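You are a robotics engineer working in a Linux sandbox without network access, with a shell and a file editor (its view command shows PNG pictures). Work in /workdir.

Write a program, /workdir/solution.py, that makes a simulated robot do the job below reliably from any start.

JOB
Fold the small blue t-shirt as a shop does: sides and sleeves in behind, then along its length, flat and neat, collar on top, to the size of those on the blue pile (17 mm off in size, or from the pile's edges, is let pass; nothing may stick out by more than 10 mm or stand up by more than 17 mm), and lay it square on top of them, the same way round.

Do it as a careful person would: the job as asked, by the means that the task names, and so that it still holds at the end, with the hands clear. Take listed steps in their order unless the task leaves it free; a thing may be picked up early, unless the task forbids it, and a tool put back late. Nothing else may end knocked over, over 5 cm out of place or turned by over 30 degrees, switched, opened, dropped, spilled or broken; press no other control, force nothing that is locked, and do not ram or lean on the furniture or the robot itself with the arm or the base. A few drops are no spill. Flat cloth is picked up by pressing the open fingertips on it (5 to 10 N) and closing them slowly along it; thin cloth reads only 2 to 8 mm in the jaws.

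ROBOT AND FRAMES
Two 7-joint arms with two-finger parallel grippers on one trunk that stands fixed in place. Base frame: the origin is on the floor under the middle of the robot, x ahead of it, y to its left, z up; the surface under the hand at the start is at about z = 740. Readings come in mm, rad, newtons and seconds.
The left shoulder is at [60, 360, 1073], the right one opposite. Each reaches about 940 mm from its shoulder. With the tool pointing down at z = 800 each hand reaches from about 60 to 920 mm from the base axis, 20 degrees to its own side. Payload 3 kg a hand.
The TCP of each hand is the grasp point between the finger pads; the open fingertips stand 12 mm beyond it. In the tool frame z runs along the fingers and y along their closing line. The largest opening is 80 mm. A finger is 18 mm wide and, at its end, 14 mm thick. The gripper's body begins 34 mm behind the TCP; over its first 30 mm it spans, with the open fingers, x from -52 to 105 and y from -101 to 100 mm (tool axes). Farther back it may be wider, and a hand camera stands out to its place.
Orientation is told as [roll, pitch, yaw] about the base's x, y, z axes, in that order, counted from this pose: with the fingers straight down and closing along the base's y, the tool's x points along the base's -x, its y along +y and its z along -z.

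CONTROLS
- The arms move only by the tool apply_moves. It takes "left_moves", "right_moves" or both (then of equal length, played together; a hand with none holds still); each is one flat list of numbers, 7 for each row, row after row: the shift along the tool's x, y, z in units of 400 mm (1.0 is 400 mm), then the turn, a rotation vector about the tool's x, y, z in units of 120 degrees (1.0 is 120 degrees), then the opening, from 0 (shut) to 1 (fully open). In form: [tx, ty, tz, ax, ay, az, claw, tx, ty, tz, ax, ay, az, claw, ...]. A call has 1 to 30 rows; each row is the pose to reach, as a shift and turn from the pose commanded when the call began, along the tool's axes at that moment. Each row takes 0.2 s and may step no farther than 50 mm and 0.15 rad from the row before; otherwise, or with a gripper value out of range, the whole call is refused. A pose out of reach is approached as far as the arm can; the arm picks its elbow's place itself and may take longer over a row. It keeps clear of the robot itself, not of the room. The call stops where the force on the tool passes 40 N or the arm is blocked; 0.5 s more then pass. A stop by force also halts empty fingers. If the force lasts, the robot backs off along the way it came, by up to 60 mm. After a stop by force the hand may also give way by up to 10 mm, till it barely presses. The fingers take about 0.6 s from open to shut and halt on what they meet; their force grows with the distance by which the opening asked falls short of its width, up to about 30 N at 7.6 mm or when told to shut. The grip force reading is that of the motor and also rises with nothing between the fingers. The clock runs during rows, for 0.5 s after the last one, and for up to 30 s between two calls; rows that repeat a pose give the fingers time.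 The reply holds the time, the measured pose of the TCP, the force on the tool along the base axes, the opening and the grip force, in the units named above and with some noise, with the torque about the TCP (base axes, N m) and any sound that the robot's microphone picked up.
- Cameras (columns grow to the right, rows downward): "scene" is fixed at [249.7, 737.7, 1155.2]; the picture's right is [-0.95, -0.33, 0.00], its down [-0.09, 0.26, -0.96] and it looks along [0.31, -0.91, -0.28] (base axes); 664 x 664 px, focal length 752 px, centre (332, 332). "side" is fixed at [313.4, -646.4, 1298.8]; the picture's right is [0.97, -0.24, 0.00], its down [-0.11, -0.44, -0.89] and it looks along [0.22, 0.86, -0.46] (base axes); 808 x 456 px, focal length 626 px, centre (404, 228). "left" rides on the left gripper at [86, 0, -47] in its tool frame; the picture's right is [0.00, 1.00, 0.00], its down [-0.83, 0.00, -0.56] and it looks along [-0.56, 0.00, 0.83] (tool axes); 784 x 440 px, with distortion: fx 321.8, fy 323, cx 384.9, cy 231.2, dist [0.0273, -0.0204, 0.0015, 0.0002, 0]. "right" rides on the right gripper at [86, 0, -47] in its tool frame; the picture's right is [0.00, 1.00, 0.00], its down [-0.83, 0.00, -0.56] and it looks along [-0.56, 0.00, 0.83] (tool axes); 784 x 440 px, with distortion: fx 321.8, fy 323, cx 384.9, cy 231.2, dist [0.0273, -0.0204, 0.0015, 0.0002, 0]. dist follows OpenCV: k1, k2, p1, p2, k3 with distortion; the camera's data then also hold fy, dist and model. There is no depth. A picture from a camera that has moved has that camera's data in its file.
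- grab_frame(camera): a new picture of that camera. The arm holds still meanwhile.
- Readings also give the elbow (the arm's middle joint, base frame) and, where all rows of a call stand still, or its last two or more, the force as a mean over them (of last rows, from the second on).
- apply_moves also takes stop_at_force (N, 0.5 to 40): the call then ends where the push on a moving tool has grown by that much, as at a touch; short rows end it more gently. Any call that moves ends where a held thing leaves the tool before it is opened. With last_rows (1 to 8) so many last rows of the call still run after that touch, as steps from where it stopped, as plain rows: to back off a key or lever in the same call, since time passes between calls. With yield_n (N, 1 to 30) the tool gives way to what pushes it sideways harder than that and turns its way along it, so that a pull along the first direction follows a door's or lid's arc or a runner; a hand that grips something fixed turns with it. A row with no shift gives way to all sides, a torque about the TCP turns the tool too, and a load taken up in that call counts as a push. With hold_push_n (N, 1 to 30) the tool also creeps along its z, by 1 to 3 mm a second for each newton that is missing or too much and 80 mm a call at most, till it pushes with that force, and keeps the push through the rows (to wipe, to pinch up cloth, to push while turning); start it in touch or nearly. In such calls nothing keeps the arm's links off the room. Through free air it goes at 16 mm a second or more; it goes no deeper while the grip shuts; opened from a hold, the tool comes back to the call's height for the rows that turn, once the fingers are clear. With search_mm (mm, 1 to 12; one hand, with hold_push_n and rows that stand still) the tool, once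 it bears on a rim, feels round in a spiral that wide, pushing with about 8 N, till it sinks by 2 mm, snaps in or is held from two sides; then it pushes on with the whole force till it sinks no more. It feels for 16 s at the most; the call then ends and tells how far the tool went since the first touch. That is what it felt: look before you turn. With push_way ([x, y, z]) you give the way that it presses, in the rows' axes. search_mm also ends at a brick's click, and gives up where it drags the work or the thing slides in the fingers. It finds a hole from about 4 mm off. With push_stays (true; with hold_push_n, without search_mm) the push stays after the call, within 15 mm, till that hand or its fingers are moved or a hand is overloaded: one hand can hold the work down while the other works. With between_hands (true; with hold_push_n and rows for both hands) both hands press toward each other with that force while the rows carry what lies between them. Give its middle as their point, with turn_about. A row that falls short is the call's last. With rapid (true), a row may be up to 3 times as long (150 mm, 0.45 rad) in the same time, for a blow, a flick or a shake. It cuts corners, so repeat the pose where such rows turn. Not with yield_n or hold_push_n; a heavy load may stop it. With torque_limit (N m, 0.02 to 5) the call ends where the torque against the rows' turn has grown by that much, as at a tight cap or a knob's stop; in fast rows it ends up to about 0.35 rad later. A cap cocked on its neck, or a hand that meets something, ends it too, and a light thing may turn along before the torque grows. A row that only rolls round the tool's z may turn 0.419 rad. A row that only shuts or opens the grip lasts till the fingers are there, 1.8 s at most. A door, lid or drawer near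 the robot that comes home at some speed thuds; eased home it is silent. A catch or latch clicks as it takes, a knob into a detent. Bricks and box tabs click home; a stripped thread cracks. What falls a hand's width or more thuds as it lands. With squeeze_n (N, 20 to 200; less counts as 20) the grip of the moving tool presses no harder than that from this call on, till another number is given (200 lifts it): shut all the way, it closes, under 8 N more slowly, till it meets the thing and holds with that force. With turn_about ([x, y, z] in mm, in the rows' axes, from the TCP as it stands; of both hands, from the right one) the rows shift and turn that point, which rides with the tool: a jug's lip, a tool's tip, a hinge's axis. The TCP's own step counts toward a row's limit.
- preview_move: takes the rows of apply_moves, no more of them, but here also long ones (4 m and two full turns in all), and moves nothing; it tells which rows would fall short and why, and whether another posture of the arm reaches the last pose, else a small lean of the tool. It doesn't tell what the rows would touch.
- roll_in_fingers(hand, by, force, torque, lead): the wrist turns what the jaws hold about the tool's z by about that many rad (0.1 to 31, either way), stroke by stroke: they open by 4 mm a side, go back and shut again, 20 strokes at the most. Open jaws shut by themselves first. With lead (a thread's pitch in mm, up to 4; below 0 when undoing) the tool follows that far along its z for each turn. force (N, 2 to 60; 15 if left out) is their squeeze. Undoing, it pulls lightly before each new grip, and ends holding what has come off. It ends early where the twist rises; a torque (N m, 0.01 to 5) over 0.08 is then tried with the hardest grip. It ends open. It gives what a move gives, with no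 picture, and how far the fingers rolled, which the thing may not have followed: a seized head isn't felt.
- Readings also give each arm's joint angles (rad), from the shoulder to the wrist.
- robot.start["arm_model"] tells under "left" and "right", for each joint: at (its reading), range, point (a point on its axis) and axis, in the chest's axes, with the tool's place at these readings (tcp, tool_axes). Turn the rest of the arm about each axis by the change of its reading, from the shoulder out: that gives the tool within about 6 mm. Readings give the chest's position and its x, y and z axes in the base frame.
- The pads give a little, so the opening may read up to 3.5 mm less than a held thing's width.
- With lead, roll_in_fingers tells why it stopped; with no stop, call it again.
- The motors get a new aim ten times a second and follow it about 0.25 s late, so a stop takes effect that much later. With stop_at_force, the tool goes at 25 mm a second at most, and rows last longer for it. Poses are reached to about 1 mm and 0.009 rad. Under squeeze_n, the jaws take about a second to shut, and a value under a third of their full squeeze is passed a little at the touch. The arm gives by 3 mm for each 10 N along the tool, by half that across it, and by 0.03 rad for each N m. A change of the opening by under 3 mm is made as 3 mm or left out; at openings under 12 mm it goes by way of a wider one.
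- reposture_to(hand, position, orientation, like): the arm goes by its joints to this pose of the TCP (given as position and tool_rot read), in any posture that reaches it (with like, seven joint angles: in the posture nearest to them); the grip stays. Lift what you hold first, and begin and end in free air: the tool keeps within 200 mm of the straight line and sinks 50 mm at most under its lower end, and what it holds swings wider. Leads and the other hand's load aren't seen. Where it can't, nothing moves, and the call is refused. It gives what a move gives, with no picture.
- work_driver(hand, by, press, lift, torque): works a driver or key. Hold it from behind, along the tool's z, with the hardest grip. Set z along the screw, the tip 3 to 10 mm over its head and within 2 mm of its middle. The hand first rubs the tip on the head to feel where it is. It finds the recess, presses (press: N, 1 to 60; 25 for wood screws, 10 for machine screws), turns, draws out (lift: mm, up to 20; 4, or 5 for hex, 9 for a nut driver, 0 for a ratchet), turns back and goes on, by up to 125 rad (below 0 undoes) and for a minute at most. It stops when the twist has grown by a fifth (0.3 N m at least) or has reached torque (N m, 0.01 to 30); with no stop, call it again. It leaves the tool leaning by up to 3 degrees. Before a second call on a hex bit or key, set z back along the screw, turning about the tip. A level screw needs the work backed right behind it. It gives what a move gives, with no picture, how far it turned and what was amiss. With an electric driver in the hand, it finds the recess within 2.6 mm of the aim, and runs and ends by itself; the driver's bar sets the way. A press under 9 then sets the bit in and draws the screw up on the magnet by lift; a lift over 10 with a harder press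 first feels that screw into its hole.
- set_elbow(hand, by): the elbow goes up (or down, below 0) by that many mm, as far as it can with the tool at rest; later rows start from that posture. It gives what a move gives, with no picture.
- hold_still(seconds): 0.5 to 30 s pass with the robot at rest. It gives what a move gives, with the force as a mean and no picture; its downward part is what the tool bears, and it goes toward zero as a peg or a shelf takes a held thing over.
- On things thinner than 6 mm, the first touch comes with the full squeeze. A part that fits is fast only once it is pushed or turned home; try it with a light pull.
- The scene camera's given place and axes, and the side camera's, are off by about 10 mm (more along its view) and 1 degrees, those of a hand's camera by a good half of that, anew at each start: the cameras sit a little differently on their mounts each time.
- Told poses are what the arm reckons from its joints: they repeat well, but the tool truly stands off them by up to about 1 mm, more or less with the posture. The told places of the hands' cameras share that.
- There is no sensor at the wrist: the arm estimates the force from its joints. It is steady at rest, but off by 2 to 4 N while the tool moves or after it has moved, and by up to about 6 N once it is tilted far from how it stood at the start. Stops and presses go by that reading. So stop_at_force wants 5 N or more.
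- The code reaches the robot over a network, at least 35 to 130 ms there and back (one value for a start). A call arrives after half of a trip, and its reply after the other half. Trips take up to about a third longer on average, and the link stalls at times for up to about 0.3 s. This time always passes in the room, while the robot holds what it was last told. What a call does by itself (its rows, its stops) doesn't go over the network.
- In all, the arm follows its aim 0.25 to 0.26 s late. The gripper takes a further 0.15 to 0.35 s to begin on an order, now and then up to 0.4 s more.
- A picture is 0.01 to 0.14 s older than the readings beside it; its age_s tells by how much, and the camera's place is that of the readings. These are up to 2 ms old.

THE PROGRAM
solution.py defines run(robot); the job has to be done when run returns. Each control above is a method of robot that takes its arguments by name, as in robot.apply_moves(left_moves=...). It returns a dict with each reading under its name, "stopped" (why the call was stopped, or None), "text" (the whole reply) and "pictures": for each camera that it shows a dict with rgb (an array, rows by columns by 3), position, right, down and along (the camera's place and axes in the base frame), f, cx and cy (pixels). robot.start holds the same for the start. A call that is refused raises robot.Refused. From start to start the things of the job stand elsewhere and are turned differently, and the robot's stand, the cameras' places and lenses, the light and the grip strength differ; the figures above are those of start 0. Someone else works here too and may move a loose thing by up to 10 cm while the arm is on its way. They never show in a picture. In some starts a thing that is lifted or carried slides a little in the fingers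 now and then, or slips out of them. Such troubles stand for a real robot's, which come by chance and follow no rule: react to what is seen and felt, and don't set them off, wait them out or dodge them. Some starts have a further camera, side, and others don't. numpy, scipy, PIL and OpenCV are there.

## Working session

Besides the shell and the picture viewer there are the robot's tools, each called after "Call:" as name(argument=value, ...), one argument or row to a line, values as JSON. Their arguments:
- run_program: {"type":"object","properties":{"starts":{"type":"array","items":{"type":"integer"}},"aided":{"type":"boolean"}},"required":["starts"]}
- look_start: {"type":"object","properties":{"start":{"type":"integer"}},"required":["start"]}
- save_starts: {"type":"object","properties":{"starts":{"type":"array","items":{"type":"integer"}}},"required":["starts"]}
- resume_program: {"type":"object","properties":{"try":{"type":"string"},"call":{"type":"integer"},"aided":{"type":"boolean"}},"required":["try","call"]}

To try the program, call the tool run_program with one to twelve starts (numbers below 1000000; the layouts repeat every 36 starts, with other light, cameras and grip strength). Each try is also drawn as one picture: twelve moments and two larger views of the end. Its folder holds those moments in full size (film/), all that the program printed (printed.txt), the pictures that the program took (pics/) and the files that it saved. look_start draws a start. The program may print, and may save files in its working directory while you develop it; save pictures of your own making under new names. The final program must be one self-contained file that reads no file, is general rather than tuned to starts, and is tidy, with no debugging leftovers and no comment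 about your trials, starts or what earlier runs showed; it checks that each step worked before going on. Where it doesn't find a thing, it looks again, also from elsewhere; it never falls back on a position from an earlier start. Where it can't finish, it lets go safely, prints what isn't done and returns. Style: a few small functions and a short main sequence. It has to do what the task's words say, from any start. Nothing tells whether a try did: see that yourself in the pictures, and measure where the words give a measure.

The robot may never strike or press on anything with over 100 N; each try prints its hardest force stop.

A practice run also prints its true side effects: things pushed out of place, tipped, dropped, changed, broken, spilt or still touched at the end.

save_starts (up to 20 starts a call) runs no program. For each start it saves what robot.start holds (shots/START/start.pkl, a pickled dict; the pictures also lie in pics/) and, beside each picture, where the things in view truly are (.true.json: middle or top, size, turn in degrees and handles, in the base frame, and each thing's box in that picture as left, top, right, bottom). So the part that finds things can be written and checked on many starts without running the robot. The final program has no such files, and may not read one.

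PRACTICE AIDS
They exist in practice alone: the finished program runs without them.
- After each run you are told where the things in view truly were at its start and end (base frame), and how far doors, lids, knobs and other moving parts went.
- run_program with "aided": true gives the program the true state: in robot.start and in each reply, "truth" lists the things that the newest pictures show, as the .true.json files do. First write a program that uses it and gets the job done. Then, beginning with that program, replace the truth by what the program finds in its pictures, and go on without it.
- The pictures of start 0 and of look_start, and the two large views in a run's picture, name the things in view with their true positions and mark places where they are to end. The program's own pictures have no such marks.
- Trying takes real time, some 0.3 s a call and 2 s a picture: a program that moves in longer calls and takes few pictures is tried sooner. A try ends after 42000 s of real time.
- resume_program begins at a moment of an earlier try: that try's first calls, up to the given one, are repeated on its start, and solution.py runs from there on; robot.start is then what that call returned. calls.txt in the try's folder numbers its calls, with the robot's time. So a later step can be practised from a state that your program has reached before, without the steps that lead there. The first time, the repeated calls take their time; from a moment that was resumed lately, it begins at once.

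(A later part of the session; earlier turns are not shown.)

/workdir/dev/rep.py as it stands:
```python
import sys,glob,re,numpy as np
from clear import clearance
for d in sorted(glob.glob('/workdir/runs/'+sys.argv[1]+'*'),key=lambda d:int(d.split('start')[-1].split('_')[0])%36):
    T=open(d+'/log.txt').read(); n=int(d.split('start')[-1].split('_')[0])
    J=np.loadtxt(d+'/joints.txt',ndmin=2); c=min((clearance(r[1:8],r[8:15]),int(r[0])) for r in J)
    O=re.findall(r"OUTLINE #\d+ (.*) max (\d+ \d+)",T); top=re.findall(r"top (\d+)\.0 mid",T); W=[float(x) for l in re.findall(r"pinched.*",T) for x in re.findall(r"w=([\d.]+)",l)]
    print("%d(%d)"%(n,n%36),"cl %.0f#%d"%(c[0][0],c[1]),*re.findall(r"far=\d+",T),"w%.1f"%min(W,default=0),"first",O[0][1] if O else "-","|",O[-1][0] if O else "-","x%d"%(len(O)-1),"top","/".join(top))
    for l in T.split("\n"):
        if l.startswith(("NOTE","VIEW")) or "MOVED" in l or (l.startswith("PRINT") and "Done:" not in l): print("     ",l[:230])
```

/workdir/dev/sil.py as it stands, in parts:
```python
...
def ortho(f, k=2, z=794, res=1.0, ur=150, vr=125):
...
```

Call:
run_program(
  starts=[576,578,581,583,584,585,586,587,589,590,591,594],
  aided=true,
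)

```text
start 576: the program ran to its end; ended at 337 s after 163 calls; force stops 0; side effects: none; picture: runs/022_start576/film.png
truly, at the start (base frame, mm): small blue t-shirt middle [561.0, 7.0, 742.0], its own corners (two of the hem, then the upper outer ends) [[288.0, 90.0, 742.0], [395.0, -225.0, 742.0], [751.0, -195.0, 743.0], [588.0, 283.0, 743.0]], the middle of its top edge [753.0, 73.0, 742.0], 100% lying open; folded blue t-shirt middle [423.0, -412.0, 771.0], turned -66.0 degrees; folded blue t-shirt middle [430.0, -405.0, 750.0], turned -69.0 degrees; price card middle [682.0, -420.0, 769.0], turned -90.0 degrees; card holder middle [684.0, -420.0, 760.0], turned -90.0 degrees
truly, at the end (base frame, mm): small blue t-shirt middle [414.0, -412.0, 793.0], its own corners (two of the hem, then the upper outer ends) [[497.0, -351.0, 786.0], [515.0, -408.0, 789.0], [428.0, -348.0, 796.0], [446.0, -388.0, 794.0]], the middle of its top edge [518.0, -370.0, 783.0], 27% lying open; price card middle [682.0, -420.0, 769.0], turned -90.0 degrees; card holder middle [684.0, -420.0, 760.0], turned -90.0 degrees; folded blue t-shirt middle [422.0, -410.0, 771.0], turned -67.0 degrees; folded blue t-shirt middle [430.0, -404.0, 750.0], turned -70.0 degrees
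neaten: a move was refused (row 1 steps farther than a row can; nothing moved)
Done: the shirt lies folded on the pile.

start 578: the program ran to its end; ended at 246 s after 136 calls; force stops 0; side effects: none; picture: runs/022_start578/film.png
truly, at the start (base frame, mm): small blue t-shirt middle [537.0, -17.0, 742.0], its own corners (two of the hem, then the upper outer ends) [[302.0, 144.0, 742.0], [310.0, -189.0, 742.0], [658.0, -266.0, 743.0], [646.0, 238.0, 743.0]], the middle of its top edge [740.0, -12.0, 742.0], 100% lying open; folded blue t-shirt middle [478.0, -381.0, 771.0], turned -70.0 degrees; folded blue t-shirt middle [487.0, -372.0, 750.0], turned -73.0 degrees; price card middle [682.0, -420.0, 769.0], turned -90.0 degrees; card holder middle [684.0, -420.0, 760.0], turned -90.0 degrees
truly, at the end (base frame, mm): small blue t-shirt middle [468.0, -382.0, 793.0], its own corners (two of the hem, then the upper outer ends) [[549.0, -339.0, 790.0], [562.0, -373.0, 793.0], [493.0, -322.0, 796.0], [537.0, -399.0, 791.0]], the middle of its top edge [576.0, -343.0, 783.0], 28% lying open; price card middle [682.0, -420.0, 769.0], turned -90.0 degrees; card holder middle [684.0, -420.0, 760.0], turned -90.0 degrees; folded blue t-shirt middle [478.0, -381.0, 771.0], turned -70.0 degrees; folded blue t-shirt middle [487.0, -372.0, 750.0], turned -73.0 degrees
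Done: the shirt lies folded on the pile.

start 581: the program ran to its end; ended at 287 s after 145 calls; force stops 0; side effects: none; picture: runs/022_start581/film.png
truly, at the start (base frame, mm): small blue t-shirt middle [540.0, 3.0, 742.0], its own corners (two of the hem, then the upper outer ends) [[292.0, 143.0, 742.0], [328.0, -188.0, 742.0], [681.0, -236.0, 743.0], [627.0, 266.0, 743.0]], the middle of its top edge [742.0, 25.0, 742.0], 100% lying open; price card middle [682.0, -420.0, 769.0], turned -90.0 degrees; card holder middle [684.0, -420.0, 760.0], turned -90.0 degrees; folded blue t-shirt middle [454.0, -376.0, 771.0], turned -81.0 degrees; folded blue t-shirt middle [465.0, -364.0, 750.0], turned -83.0 degrees
truly, at the end (base frame, mm): small blue t-shirt middle [445.0, -376.0, 793.0], its own corners (two of the hem, then the upper outer ends) [[514.0, -340.0, 798.0], [544.0, -408.0, 793.0], [478.0, -321.0, 797.0], [510.0, -384.0, 796.0]], the middle of its top edge [559.0, -360.0, 783.0], 28% lying open; price card middle [682.0, -420.0, 769.0], turned -90.0 degrees; card holder middle [684.0, -420.0, 760.0], turned -90.0 degrees; folded blue t-shirt middle [454.0, -376.0, 771.0], turned -81.0 degrees; folded blue t-shirt middle [465.0, -364.0, 750.0], turned -83.0 degrees
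Done: the shirt lies folded on the pile.

start 583: the program ran to its end; ended at 386 s after 172 calls; force stops 0; side effects: none; picture: runs/022_start583/film.png
truly, at the start (base frame, mm): small blue t-shirt middle [539.0, 54.0, 742.0], its own corners (two of the hem, then the upper outer ends) [[285.0, 184.0, 742.0], [335.0, -145.0, 742.0], [690.0, -178.0, 743.0], [615.0, 321.0, 743.0]], the middle of its top edge [740.0, 84.0, 742.0], 100% lying open; price card middle [682.0, -420.0, 769.0], turned -90.0 degrees; card holder middle [684.0, -420.0, 760.0], turned -90.0 degrees; folded blue t-shirt middle [390.0, -429.0, 771.0], turned -93.0 degrees; folded blue t-shirt middle [400.0, -429.0, 750.0], turned -96.0 degrees
truly, at the end (base frame, mm): small blue t-shirt middle [372.0, -424.0, 793.0], its own corners (two of the hem, then the upper outer ends) [[472.0, -390.0, 786.0], [464.0, -459.0, 792.0], [435.0, -399.0, 798.0], [416.0, -431.0, 788.0]], the middle of its top edge [484.0, -425.0, 783.0], 28% lying open; price card middle [682.0, -420.0, 769.0], turned -90.0 degrees; card holder middle [684.0, -420.0, 760.0], turned -90.0 degrees; folded blue t-shirt middle [384.0, -425.0, 771.0], turned -92.0 degrees; folded blue t-shirt middle [397.0, -424.0, 750.0], turned -97.0 degrees
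neaten: the shirt does not lie square on the pile (an edge is 19 mm off)
neaten: the shirt does not lie square on the pile (an edge is 18 mm off)
Not done: the shirt does not lie neatly folded on the pile, as the shirt does not lie square on the pile (an edge is 18 mm off).

start 584: the program ran to its end; ended at 288 s after 143 calls; force stops 0; side effects: none; picture: runs/022_start584/film.png
truly, at the start (base frame, mm): small blue t-shirt middle [525.0, 53.0, 742.0], its own corners (two of the hem, then the upper outer ends) [[292.0, 218.0, 742.0], [295.0, -115.0, 742.0], [642.0, -198.0, 743.0], [638.0, 306.0, 743.0]], the middle of its top edge [728.0, 55.0, 742.0], 100% lying open; price card middle [682.0, -420.0, 769.0], turned -90.0 degrees; card holder middle [684.0, -420.0, 760.0], turned -90.0 degrees; folded blue t-shirt middle [472.0, -475.0, 771.0], turned -75.0 degrees; folded blue t-shirt middle [482.0, -463.0, 750.0], turned -77.0 degrees
truly, at the end (base frame, mm): small blue t-shirt middle [460.0, -476.0, 794.0], its own corners (two of the hem, then the upper outer ends) [[549.0, -449.0, 789.0], [554.0, -472.0, 788.0], [519.0, -441.0, 804.0], [500.0, -471.0, 793.0]], the middle of its top edge [564.0, -440.0, 783.0], 28% lying open; price card middle [682.0, -420.0, 769.0], turned -90.0 degrees; folded blue t-shirt middle [470.0, -473.0, 771.0], turned -73.0 degrees; card holder middle [684.0, -420.0, 760.0], turned -90.0 degrees
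Done: the shirt lies folded on the pile.

start 585: the program ran to its end; ended at 259 s after 143 calls; force stops 0; side effects: none; picture: runs/022_start585/film.png
truly, at the start (base frame, mm): small blue t-shirt middle [593.0, -65.0, 742.0], its own corners (two of the hem, then the upper outer ends) [[338.0, 62.0, 742.0], [391.0, -266.0, 742.0], [745.0, -295.0, 742.0], [666.0, 202.0, 742.0]], the middle of its top edge [793.0, -33.0, 742.0], 100% lying open; folded blue t-shirt middle [494.0, -485.0, 771.0], turned -80.0 degrees; folded blue t-shirt middle [505.0, -473.0, 750.0], turned -83.0 degrees; price card middle [732.0, -470.0, 769.0], turned -90.0 degrees; card holder middle [734.0, -470.0, 760.0], turned -90.0 degrees
truly, at the end (base frame, mm): small blue t-shirt middle [485.0, -489.0, 794.0], its own corners (two of the hem, then the upper outer ends) [[578.0, -459.0, 792.0], [564.0, -497.0, 791.0], [516.0, -431.0, 796.0], [544.0, -508.0, 795.0]], the middle of its top edge [597.0, -476.0, 784.0], 27% lying open; folded blue t-shirt middle [493.0, -492.0, 771.0], turned -83.0 degrees; price card middle [732.0, -470.0, 769.0], turned -90.0 degrees; folded blue t-shirt middle [504.0, -482.0, 750.0], turned -85.0 degrees; card holder middle [734.0, -470.0, 760.0], turned -90.0 degrees
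Done: the shirt lies folded on the pile.

start 586: the program ran to its end; ended at 289 s after 143 calls; force stops 0; side effects: none; picture: runs/022_start586/film.png
truly, at the start (base frame, mm): small blue t-shirt middle [538.0, 20.0, 742.0], its own corners (two of the hem, then the upper outer ends) [[267.0, 110.0, 742.0], [366.0, -208.0, 742.0], [722.0, -187.0, 743.0], [573.0, 295.0, 743.0]], the middle of its top edge [732.0, 80.0, 742.0], 100% lying open; folded blue t-shirt middle [407.0, -341.0, 771.0], turned -87.0 degrees; folded blue t-shirt middle [418.0, -335.0, 750.0], turned -90.0 degrees; price card middle [682.0, -420.0, 769.0], turned -90.0 degrees; card holder middle [684.0, -420.0, 760.0], turned -90.0 degrees
truly, at the end (base frame, mm): small blue t-shirt middle [397.0, -341.0, 794.0], its own corners (two of the hem, then the upper outer ends) [[491.0, -292.0, 786.0], [501.0, -387.0, 786.0], [428.0, -276.0, 803.0], [446.0, -382.0, 795.0]], the middle of its top edge [508.0, -348.0, 783.0], 26% lying open; price card middle [682.0, -420.0, 769.0], turned -90.0 degrees; card holder middle [684.0, -420.0, 760.0], turned -90.0 degrees; folded blue t-shirt middle [407.0, -341.0, 771.0], turned -87.0 degrees; folded blue t-shirt middle [418.0, -335.0, 750.0], turned -90.0 degrees
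Done: the shirt lies folded on the pile.

start 587: the program ran to its end; ended at 281 s after 139 calls; force stops 0; side effects: none; picture: runs/022_start587/film.png
truly, at the start (base frame, mm): small blue t-shirt middle [546.0, 101.0, 742.0], its own corners (two of the hem, then the upper outer ends) [[283.0, 211.0, 742.0], [358.0, -113.0, 742.0], [714.0, -120.0, 743.0], [601.0, 372.0, 743.0]], the middle of its top edge [744.0, 146.0, 742.0], 100% lying open; price card middle [682.0, -320.0, 769.0], turned -90.0 degrees; card holder middle [684.0, -320.0, 760.0], turned -90.0 degrees; folded blue t-shirt middle [427.0, -350.0, 771.0], turned -92.0 degrees; folded blue t-shirt middle [437.0, -349.0, 750.0], turned -95.0 degrees
truly, at the end (base frame, mm): small blue t-shirt middle [413.0, -347.0, 793.0], its own corners (two of the hem, then the upper outer ends) [[522.0, -299.0, 787.0], [507.0, -390.0, 791.0], [451.0, -295.0, 798.0], [457.0, -369.0, 786.0]], the middle of its top edge [527.0, -352.0, 783.0], 27% lying open; price card middle [682.0, -320.0, 769.0], turned -90.0 degrees; card holder middle [684.0, -320.0, 760.0], turned -90.0 degrees; folded blue t-shirt middle [427.0, -350.0, 771.0], turned -92.0 degrees; folded blue t-shirt middle [437.0, -349.0, 750.0], turned -95.0 degrees
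Done: the shirt lies folded on the pile.

start 589: the program ran to its end; ended at 278 s after 142 calls; force stops 0; side effects: none; picture: runs/022_start589/film.png
truly, at the start (base frame, mm): small blue t-shirt middle [550.0, 53.0, 742.0], its own corners (two of the hem, then the upper outer ends) [[278.0, 140.0, 742.0], [381.0, -177.0, 742.0], [737.0, -152.0, 743.0], [581.0, 328.0, 743.0]], the middle of its top edge [743.0, 116.0, 742.0], 100% lying open; price card middle [682.0, -420.0, 769.0], turned -90.0 degrees; folded blue t-shirt middle [385.0, -404.0, 771.0], turned -91.0 degrees; folded blue t-shirt middle [395.0, -402.0, 750.0], turned -94.0 degrees; card holder middle [684.0, -420.0, 760.0], turned -90.0 degrees
truly, at the end (base frame, mm): small blue t-shirt middle [376.0, -400.0, 793.0], its own corners (two of the hem, then the upper outer ends) [[479.0, -374.0, 787.0], [451.0, -424.0, 791.0], [411.0, -338.0, 798.0], [408.0, -426.0, 789.0]], the middle of its top edge [492.0, -398.0, 783.0], 27% lying open; price card middle [682.0, -420.0, 769.0], turned -90.0 degrees; card holder middle [684.0, -420.0, 760.0], turned -90.0 degrees; folded blue t-shirt middle [385.0, -404.0, 771.0], turned -91.0 degrees; folded blue t-shirt middle [395.0, -402.0, 750.0], turned -94.0 degrees
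Done: the shirt lies folded on the pile.

start 590: the program ran to its end; ended at 233 s after 134 calls; force stops 0; side effects: none; picture: runs/022_start590/film.png
truly, at the start (base frame, mm): small blue t-shirt middle [577.0, -83.0, 742.0], its own corners (two of the hem, then the upper outer ends) [[338.0, 72.0, 742.0], [354.0, -260.0, 742.0], [704.0, -329.0, 743.0], [679.0, 175.0, 743.0]], the middle of its top edge [780.0, -73.0, 742.0], 100% lying open; folded blue t-shirt middle [497.0, -461.0, 771.0], turned -107.0 degrees; folded blue t-shirt middle [507.0, -460.0, 750.0], turned -109.0 degrees; price card middle [732.0, -470.0, 769.0], turned -90.0 degrees; card holder middle [734.0, -470.0, 760.0], turned -90.0 degrees
truly, at the end (base frame, mm): small blue t-shirt middle [481.0, -455.0, 794.0], its own corners (two of the hem, then the upper outer ends) [[572.0, -463.0, 788.0], [556.0, -491.0, 787.0], [535.0, -409.0, 796.0], [512.0, -478.0, 796.0]], the middle of its top edge [589.0, -486.0, 785.0], 28% lying open; folded blue t-shirt middle [497.0, -461.0, 771.0], turned -107.0 degrees; price card middle [732.0, -470.0, 769.0], turned -90.0 degrees; folded blue t-shirt middle [507.0, -460.0, 750.0], turned -109.0 degrees; card holder middle [734.0, -470.0, 760.0], turned -90.0 degrees
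Done: the shirt lies folded on the pile.

start 591: the program ran to its end; ended at 259 s after 150 calls; force stops 0; side effects: none; picture: runs/022_start591/film.png
truly, at the start (base frame, mm): small blue t-shirt middle [511.0, -26.0, 742.0], its own corners (two of the hem, then the upper outer ends) [[258.0, 105.0, 742.0], [306.0, -224.0, 742.0], [662.0, -259.0, 743.0], [587.0, 240.0, 743.0]], the middle of its top edge [712.0, 4.0, 742.0], 100% lying open; price card middle [682.0, -420.0, 769.0], turned -90.0 degrees; card holder middle [684.0, -420.0, 760.0], turned -90.0 degrees; folded blue t-shirt middle [483.0, -387.0, 771.0], turned -94.0 degrees; folded blue t-shirt middle [493.0, -388.0, 750.0], turned -97.0 degrees
truly, at the end (base frame, mm): small blue t-shirt middle [471.0, -386.0, 794.0], its own corners (two of the hem, then the upper outer ends) [[559.0, -388.0, 787.0], [562.0, -435.0, 787.0], [515.0, -343.0, 798.0], [511.0, -417.0, 795.0]], the middle of its top edge [586.0, -387.0, 783.0], 28% lying open; price card middle [682.0, -420.0, 769.0], turned -90.0 degrees; card holder middle [684.0, -420.0, 760.0], turned -90.0 degrees; folded blue t-shirt middle [483.0, -387.0, 771.0], turned -94.0 degrees; folded blue t-shirt middle [493.0, -388.0, 750.0], turned -97.0 degrees
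Done: the shirt lies folded on the pile.

start 594: the program ran to its end; ended at 364 s after 171 calls; force stops 0; side effects: none; picture: runs/022_start594/film.png
truly, at the start (base frame, mm): small blue t-shirt middle [556.0, 42.0, 742.0], its own corners (two of the hem, then the upper outer ends) [[300.0, 167.0, 742.0], [356.0, -161.0, 742.0], [712.0, -187.0, 743.0], [627.0, 310.0, 743.0]], the middle of its top edge [756.0, 77.0, 742.0], 100% lying open; folded blue t-shirt middle [458.0, -326.0, 771.0], turned -105.0 degrees; folded blue t-shirt middle [468.0, -326.0, 750.0], turned -108.0 degrees; price card middle [682.0, -370.0, 769.0], turned -90.0 degrees; card holder middle [684.0, -370.0, 760.0], turned -90.0 degrees
truly, at the end (base frame, mm): small blue t-shirt middle [448.0, -325.0, 794.0], its own corners (two of the hem, then the upper outer ends) [[551.0, -323.0, 793.0], [524.0, -378.0, 793.0], [507.0, -320.0, 802.0], [486.0, -349.0, 794.0]], the middle of its top edge [550.0, -372.0, 783.0], 29% lying open; price card middle [682.0, -370.0, 769.0], turned -90.0 degrees; card holder middle [684.0, -370.0, 760.0], turned -90.0 degrees; folded blue t-shirt middle [458.0, -324.0, 771.0], turned -105.0 degrees; folded blue t-shirt middle [468.0, -324.0, 750.0], turned -107.0 degrees
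neaten: the shirt does not lie square on the pile (an edge is 17 mm off)
neaten: the shirt does not lie square on the pile (an edge is 19 mm off)
Not done: the shirt does not lie neatly folded on the pile, as the shirt does not lie square on the pile (an edge is 19 mm off).
```

```bash
cd /workdir/dev; python3 rep.py 022; for n in 583 594 576; do echo == $n; grep -E "OUTLINE|PUSHED|ONPILE|PILE" ../runs/022_start$n/log.txt | cut -c1-150; done; cat > om.py <<'EOF'
import sys,glob,os,cv2,numpy as np
from sil import ortho
ds=sorted([d for r in sys.argv[1].split(",") for d in glob.glob("/workdir/runs/"+r+"*")],key=lambda d:(d.split("_start")[0],int(d.split("start")[-1].split("_")[0])))
rows=[]
for which in sys.argv[2].split(","):
    t=[]
    for d in ds:
        fs=sorted(glob.glob(d+"/o?.pkl"))
        if not fs: continue
        f=fs[0] if which=="first" else fs[-1]
        im=ortho(f,0,796)[0]; im=np.clip(im[:,:,::-1]*210./np.percentile(im,90),0,255).astype(np.uint8)
        cv2.rectangle(im,(125-90,150-110),(125+90,150+110),(0,255,255),1); cv2.putText(im,os.path.basename(d).replace("_start","/")+" "+f[-6:-4],(2,12),0,0.45,(0,0,255),1); t.append(im)
    per=min(6,len(t))
    while len(t)%per: t.append(np.zeros_like(t[0]))
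    rows+=[np.hstack(t[i:i+per]) for i in range(0,len(t),per)]
cv2.imwrite("m.png",np.vstack(rows))
EOF
python3 om.py 022 first,last
```

```text
576(0) cl 51#115 far=236 w3.8 first 96 99 | L 92 92 93 94 93 R 85 85 91 93 91 near -114 far 116 x3 top 30/29/30/30
      PRINT neaten: a move was refused (row 1 steps farther than a row can; nothing moved)
578(2) cl 86#105 far=235 w3.9 first 94 90 | L 84 87 89 94 90 R 82 86 89 90 89 near -116 far 116 x0 top 28
581(5) cl 59#109 far=234 w4.2 first 99 96 | L 92 88 90 92 91 R 91 92 94 92 89 near -115 far 116 x1 top 29/34
583(7) cl 55#107 far=236 w4.2 first 100 103 | L 90 92 96 97 95 R 83 90 95 97 96 near -127 far 106 x5 top 29/29/32/28/28/29
      PRINT neaten: the shirt does not lie square on the pile (an edge is 19 mm off)
      PRINT neaten: the shirt does not lie square on the pile (an edge is 18 mm off)
      PRINT Not done: the shirt does not lie neatly folded on the pile, as the shirt does not lie square on the pile (an edge is 18 mm off).
584(8) cl 51#107 far=236 w3.8 first 93 109 | L 94 94 96 95 94 R 82 87 90 91 92 near -120 far 111 x1 top 32/32
585(9) cl 73#59 far=216 w3.8 first 100 94 | L 83 86 88 88 85 R 90 93 98 96 96 near -118 far 117 x2 top 28/28/30
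586(10) cl 61#107 far=234 w3.6 first 96 98 | L 82 83 86 91 90 R 86 88 91 94 93 near -115 far 116 x1 top 30/31
587(11) cl 55#104 far=234 w3.2 first 100 95 | L 85 88 92 94 94 R 90 88 92 93 93 near -119 far 112 x1 top 30/35
589(13) cl 31#107 far=234 w3.9 first 97 88 | L 90 92 93 92 89 R 86 85 86 87 85 near -113 far 118 x1 top 27/27
590(14) cl 98#103 far=174 w3.7 first 92 92 | L 88 88 91 91 91 R 88 90 92 92 85 near -120 far 111 x0 top 31
591(15) cl 97#114 far=235 w3.9 first 99 94 | L 89 92 93 92 90 R 90 91 94 95 93 near -118 far 113 x1 top 29/30
      VIEW #3 cut [ 525. -110.  744.] 650
      VIEW #43 cut [ 525. -110.  746.] 650
594(18) cl 54#107 far=233 w3.2 first 91 109 | L 92 90 92 93 86 R 85 95 97 106 94 near -118 far 117 x5 top 31/33/33/31/31/31
      PRINT neaten: the shirt does not lie square on the pile (an edge is 17 mm off)
      PRINT neaten: the shirt does not lie square on the pile (an edge is 19 mm off)
      PRINT Not done: the shirt does not lie neatly folded on the pile, as the shirt does not lie square on the pile (an edge is 19 mm off).
== 583
PILE [388.5, -428.0, 769.7] 176.7 x 218.5 yaw -2.6
OUTLINE #124 L 90 93 96 100 97 R 83 91 98 102 103 near -118 far 112 max 100 103
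ONPILE  own 90,38 83,-30 53,27 35,-6 box -103,-84 88,-105 98,90 -106,85 top 29.0 mid 10.0
PUSHED #128 [[-25, 96], [25, 100], [70, 100], [-25, -98], [25, -102], [70, -103]]
OUTLINE #131 L 92 95 99 104 103 R 82 87 90 88 88 near -122 far 111 max 104 90
ONPILE  own 84,46 81,-21 48,35 32,0 box -113,84 -102,-84 88,-90 91,98 top 29.0 mid 11.0
PUSHED #134 [[-25, 99], [25, 104], [70, 104]]
OUTLINE #137 L 88 88 87 90 87 R 89 96 100 103 105 near -128 far 104 max 90 105
ONPILE  own 81,32 74,-36 45,22 26,-11 box -113,-87 77,-108 90,83 -114,82 top 32.0 mid 11.0
OUTLINE #147 L 88 88 91 93 89 R 90 98 104 108 105 near -128 far 103 max 93 109
ONPILE  own 80,32 73,-38 43,22 25,-11 box -115,-88 75,-112 89,84 -115,83 top 28.0 mid 10.0
PUSHED #150 [[-75, -97], [-25, -104], [25, -108], [70, -109]]
OUTLINE #153 L 104 104 107 110 106 R 73 80 85 89 87 near -127 far 104 max 110 89
ONPILE  own 82,49 76,-21 45,39 27,6 box -112,-72 76,-92 90,101 -115,98 top 28.0 mid 10.0
PUSHED #156 [[-75, 105], [-25, 109], [25, 110], [70, 110]]
OUTLINE #159 L 90 92 96 97 95 R 83 90 95 97 96 near -127 far 106 max 98 97
ONPILE  own 82,42 77,-28 45,31 28,-2 box -110,-84 79,-99 86,92 -116,85 top 29.0 mid 11.0
== 594
PILE [458.5, -325.0, 775.2] 174.6 x 215.9 yaw -14.4
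OUTLINE #124 L 91 88 89 90 84 R 87 98 106 108 104 near -116 far 118 max 91 109
ONPILE  own 89,20 75,-42 47,13 33,-20 box -111,-82 79,-110 103,73 -99,81 top 31.0 mid 12.0
PUSHED #127 [[-75, -98], [-25, -106], [25, -109], [70, -109]]
OUTLINE #130 L 90 89 89 90 84 R 86 95 100 109 92 near -117 far 118 max 91 109
ONPILE  own 89,21 77,-39 46,14 34,-20 box -111,-82 107,-81 102,74 -99,81 top 33.0 mid 13.0
PUSHED #133 [[-75, -95], [-25, -100], [25, -109], [70, -109]]
OUTLINE #136 L 93 90 92 93 87 R 85 94 96 104 89 near -116 far 118 max 93 105
ONPILE  own 89,24 77,-36 46,17 33,-17 box -111,-82 109,-76 102,77 -101,82 top 33.0 mid 13.0
OUTLINE #146 L 92 90 92 92 86 R 89 99 101 105 92 near -117 far 116 max 93 105
ONPILE  own 89,24 75,-37 46,16 32,-18 box -112,-84 108,-79 100,76 -101,83 top 31.0 mid 12.0
PUSHED #149 [[-75, -99], [-25, -101], [25, -105], [70, -105]]
OUTLINE #152 L 92 89 92 92 86 R 87 96 98 106 94 near -117 far 117 max 93 106
ONPILE  own 89,25 77,-35 46,17 33,-16 box -112,-83 74,-106 100,76 -101,83 top 31.0 mid 12.0
PUSHED #155 [[-75, -96], [-25, -98], [25, -106], [70, -106]]
OUTLINE #158 L 92 90 92 93 86 R 85 95 97 106 94 near -118 far 117 max 93 106
ONPILE  own 89,25 77,-35 46,17 33,-16 box -112,-83 72,-106 100,76 -101,83 top 31.0 mid 12.0
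== 576
PILE [422.2, -410.4, 769.8] 177.1 x 219.1 yaw 24.4
OUTLINE #124 L 91 90 93 96 96 R 90 90 94 98 98 near -112 far 117 max 96 99
ONPILE  own 92,22 87,-39 31,52 32,7 box -102,91 -105,-90 91,-98 94,94 top 30.0 mid 11.0
OUTLINE #137 L 90 88 92 94 94 R 92 92 96 101 100 near -114 far 115 max 94 101
ONPILE  own 91,20 84,-41 29,51 30,6 box -103,91 -107,-91 88,-101 92,93 top 29.0 mid 11.0
PUSHED #140 [[-25, -97], [25, -101], [70, -101]]
OUTLINE #143 L 96 93 96 99 98 R 85 85 89 92 91 near -113 far 116 max 99 92
ONPILE  own 92,25 85,-35 31,56 30,12 box -101,97 -107,-85 102,-81 94,96 top 30.0 mid 11.0
PUSHED #146 [[-75, 96], [-25, 96], [25, 99], [70, 99]]
OUTLINE #149 L 92 92 93 94 93 R 85 85 91 93 91 near -114 far 116 max 94 93
ONPILE  own 93,23 86,-36 31,54 31,11 box -102,94 -107,-85 101,-82 100,87 top 30.0 mid 11.0
```

View /workdir/dev/m.png

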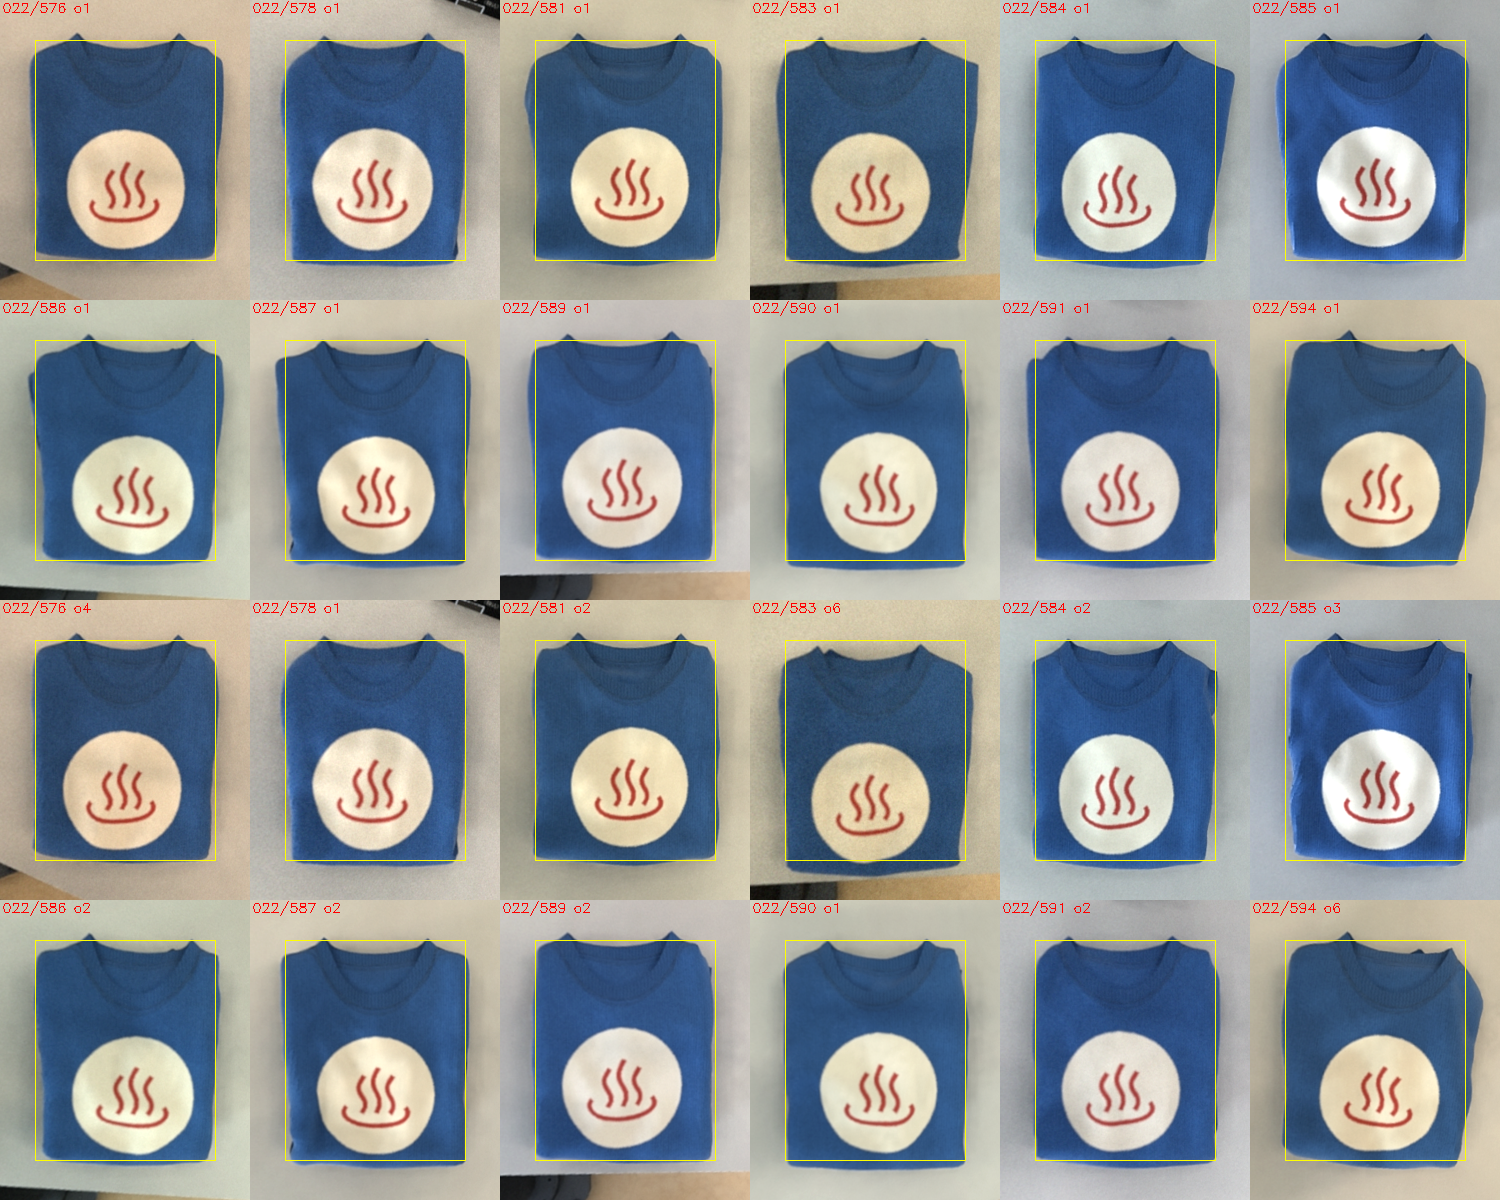

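```bash
cd /workdir; for d in runs/021_* runs/022_*; do echo "${d#runs/} z $(grep -m1 ^PILE $d/log.txt | sed -E 's/.*, ([0-9.]+)\].*/\1/') $(grep -E '^SEE' $d/log.txt | grep -E 'u=\[-2[6-9]' | tail -1 | sed -E 's/.* L /L /') -> $(grep -m1 OUTLINE $d/log.txt | cut -d' ' -f3-14) cal $(grep -m1 'calib right' $d/log.txt | sed -E 's/.*, ([0-9.]+)\]$/\1/')"; done | tr -d '[]' | sed 's/\. / /g'
```

```text
021_start541 z 774.7 L 85 86 87 86 87 R 85 86 88 87 86 -> L 89 87 89 90 88 R 92 95 98 99 98 cal 744.1
021_start543 z 773.3 L 91 92 94 93 93 R 80 83 82 83 80 -> L 92 90 91 91 90 R 89 93 97 101 100 cal 743.9
021_start544 z 774.2 L 85 89 89 87 92 R 80 83 84 86 85 -> L 90 92 98 99 96 R 85 87 88 87 86 cal 743.7
021_start546 z 774.5 L 85 83 85 84 86 R 83 82 85 85 83 -> L 90 85 84 86 84 R 87 88 93 97 95 cal 744.0
021_start549 z 774.3 L 81 81 82 82 80 R 87 83 86 87 85 -> L 85 86 89 92 91 R 87 92 98 99 97 cal 744.0
021_start550 z 774.5 L 81 79 83 85 86 R 87 88 89 89 93 -> L 93 89 93 97 90 R 89 90 92 91 91 cal 745.0
021_start551 z 774.6 L 85 82 82 82 84 R 90 91 90 93 90 -> L 89 88 91 92 91 R 88 90 92 93 91 cal 743.9
021_start552 z 774.3 L 83 81 80 82 81 R 87 89 88 90 87 -> L 93 88 89 86 85 R 83 84 91 94 94 cal 743.5
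021_start554 z 770.6 L 80 80 80 83 79 R 86 86 87 88 86 -> L 88 89 92 95 96 R 88 89 90 89 87 cal 743.6
021_start556 z 775.2 L 88 88 89 88 87 R 86 87 88 87 81 -> L 88 90 95 99 100 R 91 92 93 94 93 cal 743.5
021_start557 z 773.7 L 85 81 79 82 88 R 85 83 85 87 85 -> L 87 84 91 94 94 R 86 89 92 96 96 cal 743.6
021_start559 z 774.8 L 86 85 86 85 84 R 86 83 85 84 85 -> L 89 91 94 95 96 R 88 88 87 88 86 cal 744.5
022_start576 z 769.8 L 88 92 90 89 93 R 88 87 89 88 88 -> L 91 90 93 96 96 R 90 90 94 98 98 cal 743.8
022_start578 z 774.5 L 76 74 74 76 80 R 84 84 87 90 86 -> L 84 87 89 94 90 R 82 86 89 90 89 cal 744.1
022_start581 z 774.5 L 92 92 92 89 88 R 87 89 88 84 77 -> L 91 89 91 99 95 R 92 93 96 96 95 cal 743.5
022_start583 z 769.7 L 82 82 82 84 86 R 85 86 89 92 93 -> L 90 93 96 100 97 R 83 91 98 102 103 cal 743.4
022_start584 z 773.4 L 78 81 82 82 85 R 89 90 92 97 96 -> L 92 90 92 91 88 R 83 90 98 105 109 cal 743.5
022_start585 z 773.7 L 87 84 84 85 83 R 89 89 89 88 88 -> L 86 90 96 100 98 R 88 89 93 93 94 cal 743.6
022_start586 z 774.5 L 85 84 83 82 83 R 82 79 79 79 76 -> L 83 82 86 94 96 R 85 88 91 97 97 cal 744.0
022_start587 z 772.9 L 86 83 82 83 85 R 86 87 89 89 87 -> L 84 88 94 98 100 R 90 88 93 94 94 cal 742.3
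022_start589 z 774.9 L 83 83 87 86 86 R 85 86 87 88 86 -> L 89 92 94 97 96 R 86 85 86 88 86 cal 743.9
022_start590 z 773.9 L 88 89 89 86 82 R 84 84 84 84 82 -> L 88 88 91 91 91 R 88 90 92 92 85 cal 742.8
022_start591 z 774.5 L 84 83 84 84 82 R 95 94 94 94 90 -> L 90 92 96 98 99 R 90 91 93 93 92 cal 743.6
022_start594 z 775.2 L 86 86 86 87 87 R 86 86 88 87 83 -> L 91 88 89 90 84 R 87 98 106 108 104 cal 743.9
```

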